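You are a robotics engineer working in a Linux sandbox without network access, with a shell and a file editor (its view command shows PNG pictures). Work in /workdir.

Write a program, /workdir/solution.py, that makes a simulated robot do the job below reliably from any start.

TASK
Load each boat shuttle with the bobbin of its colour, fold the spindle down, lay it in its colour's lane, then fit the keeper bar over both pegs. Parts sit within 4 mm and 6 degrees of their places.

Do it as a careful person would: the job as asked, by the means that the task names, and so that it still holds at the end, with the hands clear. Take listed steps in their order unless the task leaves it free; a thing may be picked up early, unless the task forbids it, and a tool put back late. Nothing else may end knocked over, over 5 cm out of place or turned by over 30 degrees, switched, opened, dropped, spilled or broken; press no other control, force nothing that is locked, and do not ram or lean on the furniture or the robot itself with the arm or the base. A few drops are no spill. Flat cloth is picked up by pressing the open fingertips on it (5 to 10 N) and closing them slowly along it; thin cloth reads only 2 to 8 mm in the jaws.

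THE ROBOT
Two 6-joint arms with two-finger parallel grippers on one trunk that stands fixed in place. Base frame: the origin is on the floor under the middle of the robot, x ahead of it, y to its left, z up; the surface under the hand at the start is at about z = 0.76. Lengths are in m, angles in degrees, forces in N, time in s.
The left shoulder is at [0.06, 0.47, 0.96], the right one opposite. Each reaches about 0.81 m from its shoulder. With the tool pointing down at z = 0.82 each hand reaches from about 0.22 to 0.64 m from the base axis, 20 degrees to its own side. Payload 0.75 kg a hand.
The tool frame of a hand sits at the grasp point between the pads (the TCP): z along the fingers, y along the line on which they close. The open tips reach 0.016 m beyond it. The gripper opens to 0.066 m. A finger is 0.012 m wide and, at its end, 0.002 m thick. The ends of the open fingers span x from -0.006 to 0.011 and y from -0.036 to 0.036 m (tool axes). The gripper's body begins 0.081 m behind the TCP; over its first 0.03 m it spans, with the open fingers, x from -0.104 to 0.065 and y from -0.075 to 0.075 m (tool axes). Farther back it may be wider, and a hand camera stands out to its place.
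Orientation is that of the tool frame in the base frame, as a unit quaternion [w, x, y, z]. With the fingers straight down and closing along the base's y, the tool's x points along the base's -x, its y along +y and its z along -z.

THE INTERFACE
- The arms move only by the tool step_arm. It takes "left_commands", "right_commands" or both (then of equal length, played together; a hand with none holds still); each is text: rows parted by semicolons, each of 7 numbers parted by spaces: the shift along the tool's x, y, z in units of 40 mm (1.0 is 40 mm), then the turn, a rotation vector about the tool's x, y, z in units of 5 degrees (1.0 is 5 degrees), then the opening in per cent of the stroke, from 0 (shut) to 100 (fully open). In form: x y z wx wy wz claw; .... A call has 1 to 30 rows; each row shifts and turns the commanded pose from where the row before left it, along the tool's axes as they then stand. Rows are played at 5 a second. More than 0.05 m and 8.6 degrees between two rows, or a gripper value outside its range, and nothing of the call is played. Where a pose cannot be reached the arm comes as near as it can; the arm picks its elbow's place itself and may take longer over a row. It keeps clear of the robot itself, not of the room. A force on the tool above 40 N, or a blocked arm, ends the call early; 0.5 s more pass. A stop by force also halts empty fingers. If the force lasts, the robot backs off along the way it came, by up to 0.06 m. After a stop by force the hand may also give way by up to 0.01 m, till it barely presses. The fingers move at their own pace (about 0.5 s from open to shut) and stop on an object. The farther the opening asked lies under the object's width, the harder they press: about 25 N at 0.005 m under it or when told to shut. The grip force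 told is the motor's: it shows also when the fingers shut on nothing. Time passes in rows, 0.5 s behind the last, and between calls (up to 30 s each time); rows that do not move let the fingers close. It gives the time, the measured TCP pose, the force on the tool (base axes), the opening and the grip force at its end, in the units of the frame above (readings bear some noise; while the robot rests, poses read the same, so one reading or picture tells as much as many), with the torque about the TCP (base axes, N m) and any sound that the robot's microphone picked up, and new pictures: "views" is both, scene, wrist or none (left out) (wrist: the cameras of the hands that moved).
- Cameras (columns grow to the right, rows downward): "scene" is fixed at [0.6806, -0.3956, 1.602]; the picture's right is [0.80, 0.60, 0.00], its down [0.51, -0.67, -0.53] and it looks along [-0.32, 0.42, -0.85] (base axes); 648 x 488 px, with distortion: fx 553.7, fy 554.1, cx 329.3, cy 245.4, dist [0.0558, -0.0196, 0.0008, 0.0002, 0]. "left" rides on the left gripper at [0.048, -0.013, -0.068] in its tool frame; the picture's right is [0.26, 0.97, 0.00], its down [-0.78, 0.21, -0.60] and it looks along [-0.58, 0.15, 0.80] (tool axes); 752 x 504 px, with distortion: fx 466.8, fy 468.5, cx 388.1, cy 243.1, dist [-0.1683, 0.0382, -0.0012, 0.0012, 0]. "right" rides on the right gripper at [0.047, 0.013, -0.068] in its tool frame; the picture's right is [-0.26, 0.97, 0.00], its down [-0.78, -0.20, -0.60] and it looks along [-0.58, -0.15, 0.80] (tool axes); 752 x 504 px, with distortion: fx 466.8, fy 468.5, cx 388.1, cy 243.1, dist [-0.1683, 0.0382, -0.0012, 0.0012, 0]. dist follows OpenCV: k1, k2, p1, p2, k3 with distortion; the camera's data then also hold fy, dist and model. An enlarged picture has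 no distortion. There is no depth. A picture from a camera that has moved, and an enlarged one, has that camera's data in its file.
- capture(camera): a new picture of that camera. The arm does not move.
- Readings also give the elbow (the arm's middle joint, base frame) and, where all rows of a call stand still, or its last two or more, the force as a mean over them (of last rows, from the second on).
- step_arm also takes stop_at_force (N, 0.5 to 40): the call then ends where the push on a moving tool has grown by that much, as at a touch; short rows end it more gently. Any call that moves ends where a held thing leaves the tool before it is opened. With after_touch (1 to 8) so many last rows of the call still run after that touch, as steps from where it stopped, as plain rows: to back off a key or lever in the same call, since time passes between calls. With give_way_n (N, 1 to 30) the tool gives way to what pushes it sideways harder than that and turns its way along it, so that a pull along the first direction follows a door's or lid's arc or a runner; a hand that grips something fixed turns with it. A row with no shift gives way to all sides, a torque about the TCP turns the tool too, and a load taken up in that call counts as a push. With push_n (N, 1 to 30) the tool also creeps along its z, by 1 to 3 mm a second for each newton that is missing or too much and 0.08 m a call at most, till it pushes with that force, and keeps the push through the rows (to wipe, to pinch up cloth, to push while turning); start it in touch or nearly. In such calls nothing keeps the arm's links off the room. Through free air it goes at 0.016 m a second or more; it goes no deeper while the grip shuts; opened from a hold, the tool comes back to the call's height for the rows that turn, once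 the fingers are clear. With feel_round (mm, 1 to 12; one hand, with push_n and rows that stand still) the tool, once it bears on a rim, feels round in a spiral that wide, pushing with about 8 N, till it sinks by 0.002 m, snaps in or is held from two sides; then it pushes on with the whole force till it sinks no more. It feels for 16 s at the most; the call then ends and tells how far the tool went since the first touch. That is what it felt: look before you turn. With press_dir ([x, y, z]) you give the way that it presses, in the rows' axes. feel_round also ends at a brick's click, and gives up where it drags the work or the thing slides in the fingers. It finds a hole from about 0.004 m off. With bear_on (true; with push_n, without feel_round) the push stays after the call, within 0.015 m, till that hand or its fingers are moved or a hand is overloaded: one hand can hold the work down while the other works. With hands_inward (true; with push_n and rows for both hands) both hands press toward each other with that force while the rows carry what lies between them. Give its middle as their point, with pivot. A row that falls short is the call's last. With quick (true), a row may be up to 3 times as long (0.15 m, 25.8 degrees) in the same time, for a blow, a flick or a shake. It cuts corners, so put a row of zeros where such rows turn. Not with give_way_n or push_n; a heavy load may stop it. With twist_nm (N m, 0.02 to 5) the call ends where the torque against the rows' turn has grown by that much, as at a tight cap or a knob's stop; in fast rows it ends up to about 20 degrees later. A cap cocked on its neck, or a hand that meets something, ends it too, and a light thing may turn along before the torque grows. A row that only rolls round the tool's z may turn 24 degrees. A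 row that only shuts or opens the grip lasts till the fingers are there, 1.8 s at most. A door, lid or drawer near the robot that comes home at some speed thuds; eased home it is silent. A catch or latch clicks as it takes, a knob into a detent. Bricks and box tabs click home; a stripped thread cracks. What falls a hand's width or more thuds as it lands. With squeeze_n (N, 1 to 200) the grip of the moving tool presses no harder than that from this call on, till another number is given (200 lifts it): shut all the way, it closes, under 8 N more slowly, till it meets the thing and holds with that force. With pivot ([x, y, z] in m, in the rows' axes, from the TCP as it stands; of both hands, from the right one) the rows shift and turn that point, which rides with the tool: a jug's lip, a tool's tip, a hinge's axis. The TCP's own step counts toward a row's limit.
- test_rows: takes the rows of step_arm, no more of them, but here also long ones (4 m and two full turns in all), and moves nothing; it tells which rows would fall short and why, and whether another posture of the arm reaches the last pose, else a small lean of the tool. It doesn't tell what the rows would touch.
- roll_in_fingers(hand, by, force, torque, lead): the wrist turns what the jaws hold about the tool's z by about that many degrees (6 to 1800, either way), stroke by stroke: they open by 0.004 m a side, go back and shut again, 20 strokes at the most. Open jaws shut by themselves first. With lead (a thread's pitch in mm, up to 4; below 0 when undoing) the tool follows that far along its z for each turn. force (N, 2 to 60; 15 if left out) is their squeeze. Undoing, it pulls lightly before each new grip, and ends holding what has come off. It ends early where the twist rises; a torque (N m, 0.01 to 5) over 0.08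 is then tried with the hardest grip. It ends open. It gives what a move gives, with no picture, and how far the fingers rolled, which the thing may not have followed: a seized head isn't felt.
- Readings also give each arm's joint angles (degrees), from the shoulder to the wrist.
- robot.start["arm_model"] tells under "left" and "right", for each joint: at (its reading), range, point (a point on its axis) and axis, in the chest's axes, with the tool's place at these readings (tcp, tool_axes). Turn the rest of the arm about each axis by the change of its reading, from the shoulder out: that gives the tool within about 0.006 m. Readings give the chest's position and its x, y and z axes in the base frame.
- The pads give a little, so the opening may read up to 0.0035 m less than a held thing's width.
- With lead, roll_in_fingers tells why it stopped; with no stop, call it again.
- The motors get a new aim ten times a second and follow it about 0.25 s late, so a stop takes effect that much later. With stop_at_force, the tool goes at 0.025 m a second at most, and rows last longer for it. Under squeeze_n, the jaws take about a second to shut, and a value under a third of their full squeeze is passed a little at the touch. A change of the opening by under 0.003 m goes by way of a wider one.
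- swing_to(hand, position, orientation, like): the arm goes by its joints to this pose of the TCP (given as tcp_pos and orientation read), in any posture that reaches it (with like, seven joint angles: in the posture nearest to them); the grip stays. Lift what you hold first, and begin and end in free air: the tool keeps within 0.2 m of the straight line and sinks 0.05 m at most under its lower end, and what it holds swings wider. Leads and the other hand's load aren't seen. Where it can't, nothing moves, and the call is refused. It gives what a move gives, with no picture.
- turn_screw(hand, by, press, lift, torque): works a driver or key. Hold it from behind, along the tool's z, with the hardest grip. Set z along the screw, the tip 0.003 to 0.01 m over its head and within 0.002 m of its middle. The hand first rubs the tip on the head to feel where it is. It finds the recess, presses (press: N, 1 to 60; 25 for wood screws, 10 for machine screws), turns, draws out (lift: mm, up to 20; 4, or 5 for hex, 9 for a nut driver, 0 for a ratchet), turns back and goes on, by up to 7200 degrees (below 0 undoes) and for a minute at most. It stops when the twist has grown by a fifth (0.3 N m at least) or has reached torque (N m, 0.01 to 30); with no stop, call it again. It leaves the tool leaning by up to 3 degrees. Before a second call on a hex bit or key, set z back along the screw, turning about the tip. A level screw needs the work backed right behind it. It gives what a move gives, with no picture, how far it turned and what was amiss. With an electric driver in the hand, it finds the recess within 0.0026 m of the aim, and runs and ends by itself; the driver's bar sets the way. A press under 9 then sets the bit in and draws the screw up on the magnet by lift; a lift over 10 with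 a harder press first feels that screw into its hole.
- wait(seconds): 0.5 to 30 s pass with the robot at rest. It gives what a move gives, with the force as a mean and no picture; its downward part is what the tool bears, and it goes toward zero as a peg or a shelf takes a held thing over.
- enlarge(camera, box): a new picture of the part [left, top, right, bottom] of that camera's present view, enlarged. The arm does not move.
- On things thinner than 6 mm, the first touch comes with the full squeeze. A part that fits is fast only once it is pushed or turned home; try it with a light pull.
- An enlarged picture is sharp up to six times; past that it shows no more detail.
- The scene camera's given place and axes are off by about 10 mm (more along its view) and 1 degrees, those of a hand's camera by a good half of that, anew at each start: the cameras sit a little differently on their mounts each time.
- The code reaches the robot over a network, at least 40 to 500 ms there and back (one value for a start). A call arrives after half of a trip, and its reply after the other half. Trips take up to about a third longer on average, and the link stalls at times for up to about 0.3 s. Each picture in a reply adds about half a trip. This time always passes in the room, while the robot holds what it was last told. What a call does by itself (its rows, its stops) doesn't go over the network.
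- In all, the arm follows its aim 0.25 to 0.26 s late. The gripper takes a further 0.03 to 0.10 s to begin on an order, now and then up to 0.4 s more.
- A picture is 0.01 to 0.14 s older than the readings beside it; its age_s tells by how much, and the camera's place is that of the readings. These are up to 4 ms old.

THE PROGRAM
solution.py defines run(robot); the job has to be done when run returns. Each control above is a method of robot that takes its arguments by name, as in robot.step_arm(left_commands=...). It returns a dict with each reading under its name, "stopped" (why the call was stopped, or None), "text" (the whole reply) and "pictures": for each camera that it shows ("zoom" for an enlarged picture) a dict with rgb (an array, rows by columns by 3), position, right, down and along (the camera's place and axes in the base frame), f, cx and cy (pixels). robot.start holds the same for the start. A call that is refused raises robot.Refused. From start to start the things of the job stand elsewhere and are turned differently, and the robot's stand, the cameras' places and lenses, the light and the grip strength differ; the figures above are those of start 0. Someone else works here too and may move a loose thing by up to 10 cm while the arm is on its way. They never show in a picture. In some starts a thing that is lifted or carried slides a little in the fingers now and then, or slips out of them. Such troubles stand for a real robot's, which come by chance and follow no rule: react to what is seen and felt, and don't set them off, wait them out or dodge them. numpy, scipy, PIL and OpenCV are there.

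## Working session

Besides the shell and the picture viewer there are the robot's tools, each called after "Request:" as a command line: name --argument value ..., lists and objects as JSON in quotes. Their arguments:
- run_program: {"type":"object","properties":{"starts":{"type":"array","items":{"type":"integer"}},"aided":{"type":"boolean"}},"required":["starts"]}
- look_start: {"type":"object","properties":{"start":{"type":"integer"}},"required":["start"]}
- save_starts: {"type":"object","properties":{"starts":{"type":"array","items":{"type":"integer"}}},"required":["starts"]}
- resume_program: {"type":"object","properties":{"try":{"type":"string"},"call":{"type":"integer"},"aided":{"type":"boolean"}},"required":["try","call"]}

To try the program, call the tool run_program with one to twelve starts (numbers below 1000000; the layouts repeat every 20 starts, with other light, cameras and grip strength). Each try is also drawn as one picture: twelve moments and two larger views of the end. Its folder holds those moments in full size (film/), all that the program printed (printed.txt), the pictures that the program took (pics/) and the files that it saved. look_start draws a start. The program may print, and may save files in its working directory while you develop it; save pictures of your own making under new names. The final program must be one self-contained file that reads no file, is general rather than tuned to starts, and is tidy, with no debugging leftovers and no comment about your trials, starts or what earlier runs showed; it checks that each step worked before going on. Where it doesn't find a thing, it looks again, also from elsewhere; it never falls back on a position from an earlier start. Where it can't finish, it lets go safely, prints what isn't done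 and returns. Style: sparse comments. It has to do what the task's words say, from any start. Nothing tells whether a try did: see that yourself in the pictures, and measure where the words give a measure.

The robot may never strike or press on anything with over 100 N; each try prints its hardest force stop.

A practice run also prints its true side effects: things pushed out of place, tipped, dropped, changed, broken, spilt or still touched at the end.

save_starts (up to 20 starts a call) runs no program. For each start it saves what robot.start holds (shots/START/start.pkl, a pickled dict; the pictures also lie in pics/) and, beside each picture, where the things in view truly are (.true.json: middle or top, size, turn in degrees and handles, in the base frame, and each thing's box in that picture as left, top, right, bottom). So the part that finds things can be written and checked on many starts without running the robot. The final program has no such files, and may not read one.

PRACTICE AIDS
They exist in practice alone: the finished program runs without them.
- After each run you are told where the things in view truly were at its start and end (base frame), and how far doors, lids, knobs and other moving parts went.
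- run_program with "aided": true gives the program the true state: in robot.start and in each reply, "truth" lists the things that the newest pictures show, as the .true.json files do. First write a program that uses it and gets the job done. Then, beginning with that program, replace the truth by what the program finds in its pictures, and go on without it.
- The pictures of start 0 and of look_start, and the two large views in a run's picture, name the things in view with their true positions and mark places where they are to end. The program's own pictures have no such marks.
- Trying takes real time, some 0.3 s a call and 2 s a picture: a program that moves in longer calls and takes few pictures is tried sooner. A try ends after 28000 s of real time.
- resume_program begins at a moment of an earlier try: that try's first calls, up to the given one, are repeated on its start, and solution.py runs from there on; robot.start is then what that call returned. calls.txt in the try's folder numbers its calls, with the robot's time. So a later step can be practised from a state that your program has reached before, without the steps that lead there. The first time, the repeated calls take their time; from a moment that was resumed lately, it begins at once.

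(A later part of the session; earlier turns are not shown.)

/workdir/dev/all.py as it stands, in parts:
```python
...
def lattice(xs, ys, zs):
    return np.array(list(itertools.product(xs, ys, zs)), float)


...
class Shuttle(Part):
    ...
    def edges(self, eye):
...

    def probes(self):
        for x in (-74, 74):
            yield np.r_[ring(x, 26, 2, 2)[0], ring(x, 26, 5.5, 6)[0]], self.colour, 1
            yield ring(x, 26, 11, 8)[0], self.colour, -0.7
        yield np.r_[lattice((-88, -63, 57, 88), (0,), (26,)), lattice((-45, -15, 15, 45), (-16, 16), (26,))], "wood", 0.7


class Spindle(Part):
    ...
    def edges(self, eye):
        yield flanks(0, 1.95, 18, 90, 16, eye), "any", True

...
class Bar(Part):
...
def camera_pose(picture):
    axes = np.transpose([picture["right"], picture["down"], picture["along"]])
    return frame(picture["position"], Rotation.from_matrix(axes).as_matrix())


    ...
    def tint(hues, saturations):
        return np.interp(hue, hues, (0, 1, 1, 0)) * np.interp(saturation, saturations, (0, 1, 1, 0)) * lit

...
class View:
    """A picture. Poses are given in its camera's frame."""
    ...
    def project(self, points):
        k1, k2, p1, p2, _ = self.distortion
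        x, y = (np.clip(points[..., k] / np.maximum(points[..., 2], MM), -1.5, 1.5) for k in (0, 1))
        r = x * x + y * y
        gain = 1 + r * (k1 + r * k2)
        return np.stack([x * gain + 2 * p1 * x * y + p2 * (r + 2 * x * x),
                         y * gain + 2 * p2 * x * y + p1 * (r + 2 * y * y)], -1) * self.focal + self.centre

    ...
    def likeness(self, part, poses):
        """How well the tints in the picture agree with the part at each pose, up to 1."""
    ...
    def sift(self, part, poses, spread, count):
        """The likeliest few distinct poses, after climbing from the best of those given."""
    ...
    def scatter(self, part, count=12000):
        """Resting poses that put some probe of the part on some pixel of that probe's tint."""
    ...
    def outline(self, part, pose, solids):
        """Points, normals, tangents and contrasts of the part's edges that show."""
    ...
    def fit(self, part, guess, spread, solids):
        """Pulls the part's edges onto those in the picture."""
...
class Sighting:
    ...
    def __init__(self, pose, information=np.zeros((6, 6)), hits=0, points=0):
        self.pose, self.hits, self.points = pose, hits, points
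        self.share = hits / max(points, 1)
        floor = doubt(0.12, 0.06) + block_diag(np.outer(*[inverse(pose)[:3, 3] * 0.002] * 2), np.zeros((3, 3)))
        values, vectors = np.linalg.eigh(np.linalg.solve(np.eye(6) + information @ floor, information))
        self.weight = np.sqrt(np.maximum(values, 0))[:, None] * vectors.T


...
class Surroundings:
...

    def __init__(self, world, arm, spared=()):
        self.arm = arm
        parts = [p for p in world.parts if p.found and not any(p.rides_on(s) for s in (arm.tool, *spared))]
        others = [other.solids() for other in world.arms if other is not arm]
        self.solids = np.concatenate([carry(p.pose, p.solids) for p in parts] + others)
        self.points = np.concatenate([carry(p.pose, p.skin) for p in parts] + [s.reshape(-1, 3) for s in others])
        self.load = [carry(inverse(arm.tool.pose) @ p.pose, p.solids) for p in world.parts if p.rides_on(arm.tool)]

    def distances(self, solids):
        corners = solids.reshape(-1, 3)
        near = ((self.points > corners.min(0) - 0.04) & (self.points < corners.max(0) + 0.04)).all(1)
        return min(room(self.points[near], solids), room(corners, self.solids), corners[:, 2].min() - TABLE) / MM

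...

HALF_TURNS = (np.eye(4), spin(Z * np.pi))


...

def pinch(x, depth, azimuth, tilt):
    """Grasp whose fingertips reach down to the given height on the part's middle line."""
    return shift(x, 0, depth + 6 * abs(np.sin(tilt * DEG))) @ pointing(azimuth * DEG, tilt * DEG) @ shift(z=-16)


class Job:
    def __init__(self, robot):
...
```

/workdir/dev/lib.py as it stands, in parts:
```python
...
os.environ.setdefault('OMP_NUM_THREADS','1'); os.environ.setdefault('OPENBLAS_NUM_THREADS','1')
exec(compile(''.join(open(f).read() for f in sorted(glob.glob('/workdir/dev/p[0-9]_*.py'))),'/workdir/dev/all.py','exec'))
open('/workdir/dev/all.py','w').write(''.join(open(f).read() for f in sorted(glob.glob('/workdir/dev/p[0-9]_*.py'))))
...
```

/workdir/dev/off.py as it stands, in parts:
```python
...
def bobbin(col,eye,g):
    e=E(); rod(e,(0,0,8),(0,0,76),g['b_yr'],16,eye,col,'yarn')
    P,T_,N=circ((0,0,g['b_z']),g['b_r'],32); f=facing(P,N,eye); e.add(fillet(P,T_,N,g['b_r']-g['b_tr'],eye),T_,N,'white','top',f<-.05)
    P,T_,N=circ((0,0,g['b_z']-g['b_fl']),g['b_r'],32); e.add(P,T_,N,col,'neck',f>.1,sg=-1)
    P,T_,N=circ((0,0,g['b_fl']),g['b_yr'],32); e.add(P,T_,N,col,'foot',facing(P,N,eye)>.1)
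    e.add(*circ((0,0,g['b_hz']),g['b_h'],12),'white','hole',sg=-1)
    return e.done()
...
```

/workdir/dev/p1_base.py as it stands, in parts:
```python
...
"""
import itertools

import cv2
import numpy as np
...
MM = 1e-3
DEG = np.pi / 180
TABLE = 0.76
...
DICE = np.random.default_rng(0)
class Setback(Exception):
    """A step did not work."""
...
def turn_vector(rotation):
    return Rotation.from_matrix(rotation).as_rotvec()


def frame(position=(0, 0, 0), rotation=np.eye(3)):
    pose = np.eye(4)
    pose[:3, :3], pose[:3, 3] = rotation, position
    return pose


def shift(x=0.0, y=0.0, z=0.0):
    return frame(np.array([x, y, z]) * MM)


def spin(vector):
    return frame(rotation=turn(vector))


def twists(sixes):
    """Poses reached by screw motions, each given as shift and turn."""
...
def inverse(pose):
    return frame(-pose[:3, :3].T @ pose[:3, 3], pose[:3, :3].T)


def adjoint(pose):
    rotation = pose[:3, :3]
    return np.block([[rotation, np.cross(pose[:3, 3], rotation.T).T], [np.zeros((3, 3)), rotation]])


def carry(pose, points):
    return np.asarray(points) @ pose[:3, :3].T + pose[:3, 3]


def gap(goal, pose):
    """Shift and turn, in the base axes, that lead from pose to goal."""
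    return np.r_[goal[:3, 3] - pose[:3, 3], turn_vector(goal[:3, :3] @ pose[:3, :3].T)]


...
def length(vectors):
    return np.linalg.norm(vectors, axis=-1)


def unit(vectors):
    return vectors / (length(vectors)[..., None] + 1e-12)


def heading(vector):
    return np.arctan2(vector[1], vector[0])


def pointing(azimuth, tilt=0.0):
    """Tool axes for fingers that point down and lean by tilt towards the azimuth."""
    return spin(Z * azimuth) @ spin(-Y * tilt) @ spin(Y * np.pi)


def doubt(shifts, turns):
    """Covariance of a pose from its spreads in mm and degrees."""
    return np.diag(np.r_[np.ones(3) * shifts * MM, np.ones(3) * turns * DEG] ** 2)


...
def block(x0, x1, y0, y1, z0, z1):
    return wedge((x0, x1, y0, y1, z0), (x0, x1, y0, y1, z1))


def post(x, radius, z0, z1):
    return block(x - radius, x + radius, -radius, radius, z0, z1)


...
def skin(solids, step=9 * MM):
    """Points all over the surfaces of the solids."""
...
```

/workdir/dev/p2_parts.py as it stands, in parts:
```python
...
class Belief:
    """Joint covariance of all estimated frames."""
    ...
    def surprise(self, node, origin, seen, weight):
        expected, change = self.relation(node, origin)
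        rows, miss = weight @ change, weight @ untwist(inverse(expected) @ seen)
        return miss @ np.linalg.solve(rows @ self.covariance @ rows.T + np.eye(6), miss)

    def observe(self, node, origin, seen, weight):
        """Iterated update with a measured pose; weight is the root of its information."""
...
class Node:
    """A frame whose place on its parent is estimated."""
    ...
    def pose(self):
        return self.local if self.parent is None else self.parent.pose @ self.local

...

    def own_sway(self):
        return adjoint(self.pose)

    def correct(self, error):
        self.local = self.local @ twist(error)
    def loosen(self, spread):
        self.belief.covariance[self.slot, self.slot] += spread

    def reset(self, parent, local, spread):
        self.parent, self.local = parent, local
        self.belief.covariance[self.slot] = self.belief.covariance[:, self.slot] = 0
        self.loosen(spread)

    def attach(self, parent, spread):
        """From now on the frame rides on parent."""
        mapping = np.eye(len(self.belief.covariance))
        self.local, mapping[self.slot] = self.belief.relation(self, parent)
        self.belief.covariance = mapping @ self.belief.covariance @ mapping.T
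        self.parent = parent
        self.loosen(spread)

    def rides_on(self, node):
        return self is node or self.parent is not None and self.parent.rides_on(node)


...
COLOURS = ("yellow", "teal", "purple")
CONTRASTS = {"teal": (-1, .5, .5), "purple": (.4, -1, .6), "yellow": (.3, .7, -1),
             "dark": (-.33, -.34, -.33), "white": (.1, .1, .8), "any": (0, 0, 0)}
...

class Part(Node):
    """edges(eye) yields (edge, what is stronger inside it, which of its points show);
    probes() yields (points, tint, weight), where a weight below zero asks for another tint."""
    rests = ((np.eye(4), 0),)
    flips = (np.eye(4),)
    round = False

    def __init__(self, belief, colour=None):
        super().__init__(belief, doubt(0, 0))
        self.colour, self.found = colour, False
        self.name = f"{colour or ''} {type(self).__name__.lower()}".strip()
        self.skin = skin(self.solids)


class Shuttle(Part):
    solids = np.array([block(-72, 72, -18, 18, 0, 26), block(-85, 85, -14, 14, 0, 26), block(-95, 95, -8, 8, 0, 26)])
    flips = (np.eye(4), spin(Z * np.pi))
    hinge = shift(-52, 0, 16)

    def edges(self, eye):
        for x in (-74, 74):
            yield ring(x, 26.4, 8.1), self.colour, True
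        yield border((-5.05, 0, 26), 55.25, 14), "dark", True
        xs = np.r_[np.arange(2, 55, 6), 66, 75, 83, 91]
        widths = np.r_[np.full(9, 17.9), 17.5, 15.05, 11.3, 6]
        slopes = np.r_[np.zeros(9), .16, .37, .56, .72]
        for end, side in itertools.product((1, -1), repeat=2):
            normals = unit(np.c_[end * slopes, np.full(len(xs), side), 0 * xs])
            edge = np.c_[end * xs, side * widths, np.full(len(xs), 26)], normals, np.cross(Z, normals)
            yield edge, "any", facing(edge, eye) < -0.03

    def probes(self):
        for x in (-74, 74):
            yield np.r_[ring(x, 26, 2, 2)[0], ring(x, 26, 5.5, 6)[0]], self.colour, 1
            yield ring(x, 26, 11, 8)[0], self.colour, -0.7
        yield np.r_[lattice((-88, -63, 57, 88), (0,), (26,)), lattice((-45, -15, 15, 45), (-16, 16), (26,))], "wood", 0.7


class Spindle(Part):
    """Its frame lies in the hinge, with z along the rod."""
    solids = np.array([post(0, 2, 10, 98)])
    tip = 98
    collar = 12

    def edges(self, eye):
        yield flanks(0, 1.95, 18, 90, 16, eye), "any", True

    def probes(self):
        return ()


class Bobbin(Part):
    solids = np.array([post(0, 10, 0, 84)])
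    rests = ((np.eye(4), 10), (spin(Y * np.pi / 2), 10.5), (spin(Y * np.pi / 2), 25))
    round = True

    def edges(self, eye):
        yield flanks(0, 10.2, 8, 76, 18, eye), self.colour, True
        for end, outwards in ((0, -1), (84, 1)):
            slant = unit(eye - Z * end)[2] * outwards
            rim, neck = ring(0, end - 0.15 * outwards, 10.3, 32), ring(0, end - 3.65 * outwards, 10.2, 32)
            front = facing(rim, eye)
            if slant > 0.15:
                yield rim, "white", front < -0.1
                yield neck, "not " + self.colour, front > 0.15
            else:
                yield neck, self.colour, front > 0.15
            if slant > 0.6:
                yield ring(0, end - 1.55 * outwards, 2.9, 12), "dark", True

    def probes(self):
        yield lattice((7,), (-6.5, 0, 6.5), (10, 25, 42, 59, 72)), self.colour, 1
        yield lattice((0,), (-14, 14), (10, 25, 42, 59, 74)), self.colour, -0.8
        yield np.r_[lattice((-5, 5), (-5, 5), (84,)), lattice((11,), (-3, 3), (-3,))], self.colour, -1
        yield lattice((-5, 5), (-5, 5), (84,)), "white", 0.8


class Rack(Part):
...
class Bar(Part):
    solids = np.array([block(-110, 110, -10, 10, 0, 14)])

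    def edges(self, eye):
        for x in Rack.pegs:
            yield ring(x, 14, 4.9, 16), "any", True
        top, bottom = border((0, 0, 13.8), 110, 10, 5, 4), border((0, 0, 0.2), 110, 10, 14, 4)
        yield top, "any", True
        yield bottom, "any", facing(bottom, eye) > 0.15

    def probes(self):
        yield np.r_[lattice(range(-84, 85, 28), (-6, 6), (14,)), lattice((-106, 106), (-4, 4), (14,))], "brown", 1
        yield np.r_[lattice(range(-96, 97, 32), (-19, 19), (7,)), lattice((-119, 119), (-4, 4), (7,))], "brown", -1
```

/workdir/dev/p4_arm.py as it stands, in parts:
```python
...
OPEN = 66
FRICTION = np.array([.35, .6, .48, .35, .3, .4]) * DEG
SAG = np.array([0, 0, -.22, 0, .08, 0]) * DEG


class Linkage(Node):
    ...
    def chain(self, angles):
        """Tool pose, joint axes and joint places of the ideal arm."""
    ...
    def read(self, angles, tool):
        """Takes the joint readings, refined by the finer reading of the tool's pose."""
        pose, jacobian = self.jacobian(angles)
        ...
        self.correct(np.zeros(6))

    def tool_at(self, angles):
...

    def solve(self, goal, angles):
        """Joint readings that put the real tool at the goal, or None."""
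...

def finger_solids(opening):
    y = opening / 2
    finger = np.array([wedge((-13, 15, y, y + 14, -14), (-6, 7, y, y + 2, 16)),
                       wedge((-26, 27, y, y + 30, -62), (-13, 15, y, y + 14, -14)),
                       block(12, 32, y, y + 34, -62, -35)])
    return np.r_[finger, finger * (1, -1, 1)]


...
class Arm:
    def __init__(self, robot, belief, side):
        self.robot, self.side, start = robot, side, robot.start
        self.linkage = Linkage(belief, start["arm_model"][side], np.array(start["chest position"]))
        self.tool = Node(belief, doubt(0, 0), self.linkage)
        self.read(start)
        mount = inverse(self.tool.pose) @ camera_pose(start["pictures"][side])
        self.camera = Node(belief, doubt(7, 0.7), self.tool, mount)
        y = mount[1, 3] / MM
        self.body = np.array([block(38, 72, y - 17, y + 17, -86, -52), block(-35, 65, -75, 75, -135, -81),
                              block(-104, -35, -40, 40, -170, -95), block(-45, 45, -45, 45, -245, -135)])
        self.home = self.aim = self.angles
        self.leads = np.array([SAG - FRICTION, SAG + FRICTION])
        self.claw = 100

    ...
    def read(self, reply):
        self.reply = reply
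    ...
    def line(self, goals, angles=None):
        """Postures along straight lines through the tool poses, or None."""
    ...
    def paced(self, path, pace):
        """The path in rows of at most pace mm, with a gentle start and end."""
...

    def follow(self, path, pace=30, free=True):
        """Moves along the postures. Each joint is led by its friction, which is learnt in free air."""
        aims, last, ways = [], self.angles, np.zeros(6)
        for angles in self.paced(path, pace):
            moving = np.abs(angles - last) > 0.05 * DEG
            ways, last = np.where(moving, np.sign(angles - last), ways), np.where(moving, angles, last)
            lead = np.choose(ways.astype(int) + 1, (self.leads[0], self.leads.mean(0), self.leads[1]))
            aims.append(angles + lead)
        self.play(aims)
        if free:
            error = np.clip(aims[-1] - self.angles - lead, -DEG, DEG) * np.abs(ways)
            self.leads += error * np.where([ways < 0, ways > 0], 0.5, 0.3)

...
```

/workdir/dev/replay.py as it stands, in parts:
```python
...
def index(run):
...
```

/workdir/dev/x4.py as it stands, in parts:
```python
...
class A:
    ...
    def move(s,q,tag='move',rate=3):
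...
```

```bash
cd /workdir; python3 - <<'E'
import re
def sub(f,a,b,n=1):
    s=open(f).read(); assert s.count(a)>=1,(f,a); open(f,'w').write(s.replace(a,b) if n==0 else s.replace(a,b,n))
f='dev/p1_base.py'
sub(f,'''def post(x, radius, z0, z1):''','''def taper(x0, half0, x1, half1, height):
    return np.array([(x, side * half, z) for x, half in ((x0, half0), (x1, half1)) for side in (-1, 1) for z in (0, height)]) * MM


def post(x, radius, z0, z1):''')
sub(f,'import itertools\n','import itertools\nfrom collections import Counter\n')
f='dev/p2_parts.py'
sub(f,'''    flips = (np.eye(4),)
    round = False

    def __init__(self, belief, colour=None):
        super().__init__(belief, doubt(0, 0))
        self.colour, self.found = colour, False
        self.name = f"{colour or ''} {type(self).__name__.lower()}".strip()
        self.skin = skin(self.solids)
''','''    flips = (np.eye(4),)
    round = False

    def __init__(self, belief, colour=None):
        super().__init__(belief, doubt(0, 0))
        self.colour, self.found, self.missed = colour, False, False
        self.name = f"{colour or ''} {type(self).__name__.lower()}".strip()
        self.skin = skin(self.solids)
        self.play = doubt(0, 0)

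    def free_play(self):
        """How the part may move unnoticed where it lies."""
        spread = doubt(6, (5, 5, 0)) if self.round else doubt((8, 8, 3), (3, 1, 5))
        return spread

    def without_spin(self, pose, like):
        """A round part has no turn about its axis, so that is taken from like."""
        if not self.round:
            return pose
        least = Rotation.align_vectors([pose[:3, 2]], [like[:3, 2]])[0].as_matrix()
        return frame(pose[:3, 3], least @ like[:3, :3])
''')
sub(f,'''    def free_play(self):
        """How the part may move unnoticed where it lies."""
        spread = doubt(6, (5, 5, 0)) if self.round else doubt((8, 8, 3), (3, 1, 5))
        return spread

''','')
sub(f,'''    probes() yields (points, tint, weight), where a weight below zero asks for another tint."""
''','''    probes() yields (points, tint, weight), where a weight below zero asks for another tint;
    grasps() yields (penalty, tool pose); play is the covariance of a move that goes unnoticed."""
''')
sub(f,'''    round = False

''','''    round = False
    free_play = doubt((6, 6, 2), (2, 1, 4))

''')
sub(f,"        self.play = doubt(0, 0)\n","        self.play = self.free_play\n")
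sub(f,'''    solids = np.array([block(-72, 72, -18, 18, 0, 26), block(-85, 85, -14, 14, 0, 26), block(-95, 95, -8, 8, 0, 26)])
    flips = (np.eye(4), spin(Z * np.pi))
    hinge = shift(-52, 0, 16)
''','''    solids = np.array([block(-61, 51, 14.5, 18, 0, 26), block(-61, 51, -18, -14.5, 0, 26), block(-70, -61, -18, 18, 0, 26),
                       block(51, 70, -18, 18, 0, 26), taper(70, 18, 95, 5, 26), taper(-95, 5, -70, 18, 26)])
    flips = HALF_TURNS
    hinge = shift(-52, 0, 16)
    width, opening = 36, 48

    def grasps(self):
        for x, tilt, azimuth in itertools.product((0, -26, 26), (0, -10, 10, -20, 20, -28), (0, 180)):
            yield abs(tilt) / 3 + abs(x) / 8, pinch(x, 11, azimuth, tilt)
''')
sub(f,'''class Part(Node):''','''def pinch(x, depth, azimuth, tilt):
    """Grasp whose fingertips reach down to the given height on the part's middle line."""
    return shift(x, 0, depth + 6 * abs(np.sin(tilt * DEG))) @ pointing(azimuth * DEG, tilt * DEG) @ shift(z=-16)


class Part(Node):''')
sub(f,'''CONTRASTS = {''','''HALF_TURNS = (np.eye(4), spin(Z * np.pi))
CONTRASTS = {''')
sub(f,'''    tip = 98
    collar = 12
''','''    free_play = doubt(0.05, (0.05, 12, 0.05))
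    tip, collar = 98, 12

    @property
    def angle(self):
        """Degrees from upright; 90 is folded down."""
        return turn_vector(self.local[:3, :3])[1] / DEG

    def set_angle(self, angle, spread):
        self.reset(self.parent, Shuttle.hinge @ spin(Y * angle * DEG), doubt(0.05, (0.05, spread, 0.05)))
''')
sub(f,'''    round = True

''','''    round = True
    free_play = doubt(4, (4, 4, 0))
    reversal = shift(z=84) @ spin(Y * np.pi)
    width, opening = 20, 44

    def grasps(self):
        """Near either end, with the fingers slanting towards the other."""
        for tilt, azimuth, short in itertools.product((20, 30, 40, 50, 60, 70), range(0, 360, 20), (4, 10)):
            grasp = shift(z=62) @ pointing(azimuth * DEG, tilt * DEG) @ shift(z=-short)
            for end in (np.eye(4), self.reversal):
                yield (tilt - 20) / 4 + short - 4, end @ grasp

''')
sub(f,'''    solids = np.array([block(-110, 110, -10, 10, 0, 14)])
''','''    solids = np.array([block(-110, 110, -10, 10, 0, 14)])
    width, opening = 20, 40

    def grasps(self):
        for x, tilt, azimuth in itertools.product((0, -25, 25, -50, 50), (0, -10, 10, -20, 20, -28), (0, 180)):
            yield abs(tilt) / 3 + abs(x) / 3, pinch(x, 3, azimuth, tilt)
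''')

f='dev/p4_arm.py'
sub(f,'''FRICTION = np.array([.35, .6, .48, .35, .3, .4]) * DEG
SAG = np.array([0, 0, -.22, 0, .08, 0]) * DEG
''','')
sub(f,'''    def own_sway(self):
        _, axes, pivots = self.chain(self.angles + self.offsets)
        return adjoint(self.parent.pose) @ np.r_[np.cross(pivots, axes).T, axes.T]
''','''    def screws(self, angles):
        _, axes, pivots = self.chain(angles)
        return np.r_[np.cross(pivots, axes).T, axes.T]

    def own_sway(self):
        return adjoint(self.parent.pose) @ self.screws(self.angles + self.offsets)
''')
sub(f,'''def finger_solids(opening):''','''class Lag:
    """How far each joint trails its aim: a rigid drift of the commanded pose, friction and sag."""

    def __init__(self, linkage):
        self.linkage = linkage
        self.state = np.r_[np.zeros(6), .3, .65, .46, .2, .2, .3, 0, 0, -.2, 0, 0, 0] * DEG
        self.covariance = np.diag((np.repeat([0, 0.12, 0.25], 6) * DEG) ** 2)
        self.upset(0.5)

    def upset(self, degrees):
        screws = self.linkage.screws(self.linkage.angles) * degrees * DEG
        self.covariance[:6, :6] += screws @ screws.T

    def terms(self, angles, ways):
        return np.c_[np.linalg.inv(self.linkage.screws(angles)), np.diag(ways), np.eye(6)]

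    def lead(self, angles, ways=np.zeros(6)):
        return self.terms(angles, ways) @ self.state

    def learn(self, aim, ways):
        self.covariance += np.diag((np.repeat([0, 0.04, 0.07], 6) * DEG) ** 2)
        self.upset(0.02)
        rows = self.terms(self.linkage.angles, ways)[ways != 0]
        misses = np.clip((aim - self.linkage.angles)[ways != 0] - rows @ self.state, -2 * DEG, 2 * DEG)
        noise = np.eye(len(rows)) * (0.15 * DEG) ** 2
        gain = np.linalg.solve(rows @ self.covariance @ rows.T + noise, rows @ self.covariance).T
        self.state += gain @ misses
        self.covariance -= gain @ rows @ self.covariance


def finger_solids(opening):''')
s=open(f).read(); i=s.index('    def follow(self'); s=s[:i]+'''    def follow(self, path, pace=32, free=True):
        """Moves along the postures. Each joint is led by its lag, which is learnt in free air."""
        aims, last, ways = [], self.angles, np.zeros(6)
        for angles in self.paced(path, pace):
            moving = np.abs(angles - last) > 0.05 * DEG
            ways, last = np.where(moving, np.sign(angles - last), ways), np.where(moving, angles, last)
            aims.append(angles + self.lag.lead(angles, ways))
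        self.play(aims)
        if free and ways.any():
            self.lag.learn(self.aim, ways)

    def play(self, aims, views="none"):
        steps, last = [], self.aim
        for aim in aims:
            way = gap(self.linkage.chain(aim)[0], self.linkage.chain(last)[0])
            count = int(max(length(way[:3]) / (44 * MM), length(way[3:]) / (7.5 * DEG))) + 1
            steps += list(np.linspace(last, aim, count + 1)[1:])
            last = aim
        for first in range(0, len(steps), 30):
            batch = steps[first:first + 30]
            poses = [self.linkage.chain(angles)[0] for angles in [self.aim, *batch]]
            rows = [gap(inverse(a) @ b, np.eye(4)) / np.repeat([40 * MM, 5 * DEG], 3) for a, b in zip(poses, poses[1:])]
            text = ";".join(" ".join(f"{value:.5f}" for value in (*row, self.claw)) for row in rows)
            self.read(self.robot.step_arm(**{self.side + "_commands": text}, views=views))
            self.aim = batch[-1]
            if self.reply["stopped"]:
                self.aim = self.angles + self.lag.lead(self.angles)
                self.lag.upset(1)
                raise Setback(f"the {self.side} arm stopped: {self.reply['stopped']}")

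    def go(self, *goals, pace=20, free=True):
        path = self.line(goals)
        if path is None:
            raise Setback(f"the {self.side} arm cannot reach")
        self.follow(path, pace, free)

    def creep(self, goal, points, free=True):
        """A short move that takes the points to their places and leaves the jerky wrist joints at rest."""
        angles, used, weights = self.angles.copy(), [0, 1, 2, 5][:2 + len(points)], (1, 1, 0.2)
        for _ in range(3):
            _, axes, pivots = self.linkage.chain(angles + self.linkage.offsets)
            places = carry(self.linkage.tool_at(angles), points)
            change = np.cross(axes[used, None], places - pivots[used, None]) * weights
            wanted = (carry(goal, points) - places) * weights
            angles[used] += np.linalg.lstsq(change.reshape(len(used), -1).T, wanted.ravel(), rcond=None)[0]
        self.follow([self.angles, angles], 5, free)

    def miss(self, goal, points):
        """Offsets, in mm, of points that ride on the tool from where they would be at the goal."""
        return (carry(self.tool.pose, points) - carry(goal, points)) / MM

    def settle(self, goal, tolerance, points=((0, 0, 0),), tries=5):
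        """Nudges till the points are within tolerance (mm) across, and nearly so in height."""
        for _ in range(tries):
            misses = self.miss(goal, points)
            if length(gap(goal, self.tool.pose)[3:]) > 2.5 * DEG or length(misses).max() > 10:
                self.go(goal)
            elif length(misses[:, :2]).max() > tolerance or abs(misses[:, 2].mean()) > 1.3 * tolerance:
                self.creep(goal, points)
            else:
                return

    def open_to(self, opening):
        """The fingers go to this opening (mm) with the next move."""
        self.claw = np.clip(100 * opening / OPEN, 0, 100)

    def grip(self, opening):
        self.open_to(opening)
        self.play([self.aim] * 2)
'''
s=s.replace("        self.leads = np.array([SAG - FRICTION, SAG + FRICTION])\n","        self.lag = Lag(self.linkage)\n")
open(f,'w').write(s)
E
cat > dev/p5_world.py <<'E'


# ---------------------------------------------------------------- what is where

class World:
    def __init__(self, robot):
        self.robot, self.belief = robot, Belief()
        self.arms = [Arm(robot, self.belief, side) for side in ("left", "right")]
        overview = robot.start["pictures"]["scene"]
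        self.scene_camera = Node(self.belief, doubt((8, 8, 16), 1), local=camera_pose(overview))
        self.overview = View(overview, self.scene_camera, self.arm_solids(self.scene_camera))
        self.rack, self.bar = Rack(self.belief), Bar(self.belief)
        self.shuttles, self.spindles, self.bobbins = (
            {colour: kind(self.belief, colour) for colour in COLOURS} for kind in (Shuttle, Spindle, Bobbin))
        self.loose = [self.rack, *self.shuttles.values(), *self.bobbins.values(), self.bar]
        self.parts = self.loose + list(self.spindles.values())
        self.fixtures = []

    def holder(self, part):
        return next((arm for arm in self.arms if part.rides_on(arm.tool)), None)

    def load_of(self, arm):
        return next((part for part in self.loose if part.parent is arm.tool), None)

    def arm_solids(self, camera):
        return np.concatenate([arm.solids(opening=arm.opening + 5)[:6] if camera is arm.camera else arm.solids()
                               for arm in self.arms])

    # ------------------------------------------------------------ changes of hold

    def clamp(self, part, arm):
        """The pads centre the part and square it; it can still slide and turn between them."""
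        local = inverse(arm.tool.pose) @ part.pose
        across = unit(np.cross(local[:3, 2], np.cross(Y, local[:3, 2]))) if part.round else local[:3, 1] * np.sign(local[1, 1])
        local = spin(np.cross(across, Y)) @ local
        local[1, 3] = 0
        to_part = adjoint(inverse(local))
        part.reset(arm.tool, local, to_part @ doubt((1.5, 0.3, 1.5), (0.5, 2.5, 0.5)) @ to_part.T)
        part.play = to_part @ doubt((4, 0.3, 4), (0.5, 7, 0.5)) @ to_part.T

    def leave(self, part, base=None):
        part.attach(base, part.free_play / 4)
        part.play = part.free_play

    def thread(self, bobbin, spindle):
        bobbin.play = doubt((0.5, 0.5, 3), (0.5, 0.5, 0))
        bobbin.reset(spindle, shift(z=spindle.collar), bobbin.play)

    def discover(self, part, pose):
        """Starts a part afresh, resting on the table or on something near its height."""
        rest, height = min(part.rests, key=lambda r: abs(abs(r[0][2, 2]) - abs(pose[2, 2])) + abs(TABLE + r[1] * MM - pose[2, 3]))
        along = pose[:3, 2] if abs(rest[2, 2]) < 0.5 else pose[:3, 0]
        level = frame((*pose[:2, 3], TABLE + height * MM)) @ spin(Z * heading(along)) @ rest
        part.reset(None, level, doubt((30, 30, 6), (3, 3, 0)) if part.round else doubt((30, 30, 1), (0.5, 0.5, 20)))
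        part.found, part.play = True, part.free_play
        if isinstance(part, Shuttle) and not self.spindles[part.colour].found:
            spindle = self.spindles[part.colour]
            spindle.found, spindle.parent = True, part
            spindle.set_angle(0, 0.3)

    # ------------------------------------------------------------ taking pictures

    def glance(self, arm, *wanted):
        arm.play([arm.aim], views="wrist")
        return self.study(arm.reply["pictures"][arm.side], arm.camera, wanted)

    def scan(self, *wanted):
        return self.study(self.robot.capture(camera="scene")["pictures"]["scene"], self.scene_camera, wanted)

    def zoom(self, points, *wanted):
        """Enlarges the scene picture round the points."""
        pixels = self.overview.project(carry(inverse(self.scene_camera.pose), points))
        size = self.overview.size
        half = size / 2 * np.clip(((np.ptp(pixels, axis=0) + 30) / size).max(), 1 / 6, 1)
        middle = np.clip((pixels.min(0) + pixels.max(0)) / 2, half, size - half)
        box = [int(value) for value in (*(middle - half), *(middle + half))]
        return self.study(self.robot.enlarge(camera="scene", box=box)["pictures"]["zoom"], self.scene_camera, wanted)

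    def inspect(self, *parts):
        return self.zoom(np.concatenate([carry(part.pose, part.skin) for part in parts]), *parts)

    # ------------------------------------------------------------ reading them

    def study(self, picture, camera, wanted=()):
        """Updates all parts in the picture, hunts for those wanted, and gives the ones seen."""
        view = View(picture, camera, self.arm_solids(camera))
        order = sorted(self.loose, key=lambda part: (part.round, part not in wanted and part is not self.rack))
        order += [spindle for spindle in self.spindles.values() if spindle in wanted]
        return [part for part in order if self.locate(view, part, part in wanted)]

    def locate(self, view, part, wanted):
        others = [carry(p.pose, p.solids) for p in self.parts if p.found and p is not part]
        solids = carry(inverse(view.camera.pose), np.concatenate(others + [self.arm_solids(view.camera)]))
        best = self.track(view, part, solids) if part.found else None
        if best is None and wanted and part.parent is None and (part.missed or not part.found):
            best = self.hunt(view, part, solids)
        if best is None or best.hits < (16 if wanted else 40):
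            return False
        if self.belief.surprise(part, view.camera, best.pose, best.weight) > 30:
            if not wanted and best.hits < 60:
                return False
            part.loosen(part.play)
        self.belief.observe(part, view.camera, best.pose, best.weight)
        part.missed = False
        return True

    def track(self, view, part, solids):
        """Looks near the expected place. A part that should show there and does not is marked as missed."""
        expected, spread = inverse(view.camera.pose) @ part.pose, self.belief.spread(part, view.camera)
        showing = len(view.outline(part, expected, solids)[0])
        if showing < 16:
            return None
        draws = expected @ twists(DICE.multivariate_normal(np.zeros(6), 2 * spread + part.play, 3000))
        guesses = [expected] + [part.without_spin(pose, expected) for pose in view.sift(part, draws, (spread + part.play) / 9, 2)]
        best = self.best_fit(view, part, guesses, spread + part.play / 2 + doubt(0.5, 0.2), solids, 0.05)
        if best is None and showing > part.edge_count / 2:
            part.missed = True
        return best

    def hunt(self, view, part, solids):
        draws = view.scatter(part)
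        guesses = view.sift(part, draws, doubt((4, 4, 2), 2), 5) if len(draws) else []
        best = self.best_fit(view, part, [guess @ flip for guess in guesses for flip in part.flips], doubt(4, 2), solids, 0.35)
        if best is None or best.hits < 0.35 * part.edge_count:
            return None
        self.discover(part, view.camera.pose @ best.pose)
        expected = inverse(view.camera.pose) @ part.pose
        return view.fit(part, part.without_spin(best.pose, expected), doubt(4, 2), solids)

    def best_fit(self, view, part, guesses, spread, solids, likeness):
        """The first guess wins unless another fits clearly better."""
        best, best_score = None, -np.inf
        for guess in guesses:
            sighting = view.fit(part, guess, spread, solids)
            score = sighting.hits - sighting.points / 2
            if sighting.share > 0.6 and view.likeness(part, sighting.pose[None])[0] > likeness and score > best_score:
                best, best_score = sighting, score + 3 * (guess is guesses[0])
            if sighting.share > 0.93 and best is sighting and guess is guesses[0] and len(guesses) <= 3:
                break
        return best
E
```

```text
(no output)
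```

```bash
cd /workdir; cat > dev/ed.py <<'E'
def sub(f,a,b,n=1):
    f='/workdir/dev/'+{1:'p1_base',2:'p2_parts',3:'p3_view',4:'p4_arm',5:'p5_world',6:'p6_plan',7:'p7_job'}.get(f,f)+'.py'
    s=open(f).read(); assert s.count(a)>=1,(f,a); assert n==0 or s.count(a)==1,('multiple',a); open(f,'w').write(s.replace(a,b))
def between(f,a,b,new):
    f='/workdir/dev/'+{1:'p1_base',2:'p2_parts',3:'p3_view',4:'p4_arm',5:'p5_world',6:'p6_plan',7:'p7_job'}.get(f,f)+'.py'
    s=open(f).read(); assert s.count(a)==1,(s.count(a),a); i=s.index(a); j=s.index(b,i+1) if b else len(s); open(f,'w').write(s[:i]+new+s[j:])
E
cd dev; python3 - <<'E'
from ed import *
between(5,'        draws = expected @','    def hunt','''        play = spread + part.play / 2 + doubt(0.5, 0.2)
        best = self.best_fit(view, part, [expected], play, solids, 0.05)
        if best is None or best.share < 0.9:
            draws = expected @ twists(DICE.multivariate_normal(np.zeros(6), 2 * spread + part.play, 3000))
            guesses = [part.without_spin(pose, expected) for pose in view.sift(part, draws, (spread + part.play) / 9, 2)]
            other = self.best_fit(view, part, guesses, play, solids, 0.05)
            if best is None or other is not None and other.score > best.score + 4:
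                best = other
        if best is None and showing > part.edge_count / 2:
            part.missed = True
        return best

''')
between(5,'    def best_fit',None,'''    def best_fit(self, view, part, guesses, spread, solids, likeness):
        sightings = [view.fit(part, guess, spread, solids) for guess in guesses]
        sightings = [s for s in sightings if s.share > 0.6 and view.likeness(part, s.pose[None])[0] > likeness]
        return max(sightings, key=lambda sighting: sighting.score, default=None)
''')
sub(3,'''        self.pose, self.hits, self.points = pose, hits, points
        self.share = hits / max(points, 1)
''','''        self.pose, self.hits, self.points = pose, hits, points
        self.share, self.score = hits / max(points, 1), hits - points / 2
''')
sub(2,'''        self.play = self.free_play
''','''        self.play = self.free_play
        self.edge_count = sum(np.broadcast_to(shown, len(edge[0])).sum() for edge, _, shown in self.edges(np.array([99, 200, 600])))
''')
sub(2,'''    def probes(self):
        return ()
''','''    def probes(self):
        yield lattice((2,), (0,), range(20, 95, 8)), "brass", 1
''')
between(6,'    def __init__','    def distances','''    def __init__(self, world, arm, spared=()):
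        self.arm = arm
        parts = [p for p in world.parts if p.found and not any(p.rides_on(s) for s in (arm.tool, *spared))]
        others = [other.solids() for other in world.arms if other is not arm]
        self.solids = np.concatenate([carry(p.pose, p.solids) for p in parts] + others + world.fixtures)
        self.points = np.concatenate([carry(p.pose, p.skin) for p in parts] + [s.reshape(-1, 3) for s in others]
                                     + [skin(solids) for solids in world.fixtures])
        self.load = [carry(inverse(arm.tool.pose) @ p.pose, p.solids) for p in world.parts if p.rides_on(arm.tool)]

''')
E
cd ..; python3 - <<'E'
import cv2,numpy as np
im=cv2.imread([f for f in sorted(__import__('glob').glob('/workdir/runs/007_start0/pics/*zoom*.png'))][0]); cv2.imwrite('/workdir/v/a.png',im); print(im.shape)
E
```

```text
(488, 648, 3)
```

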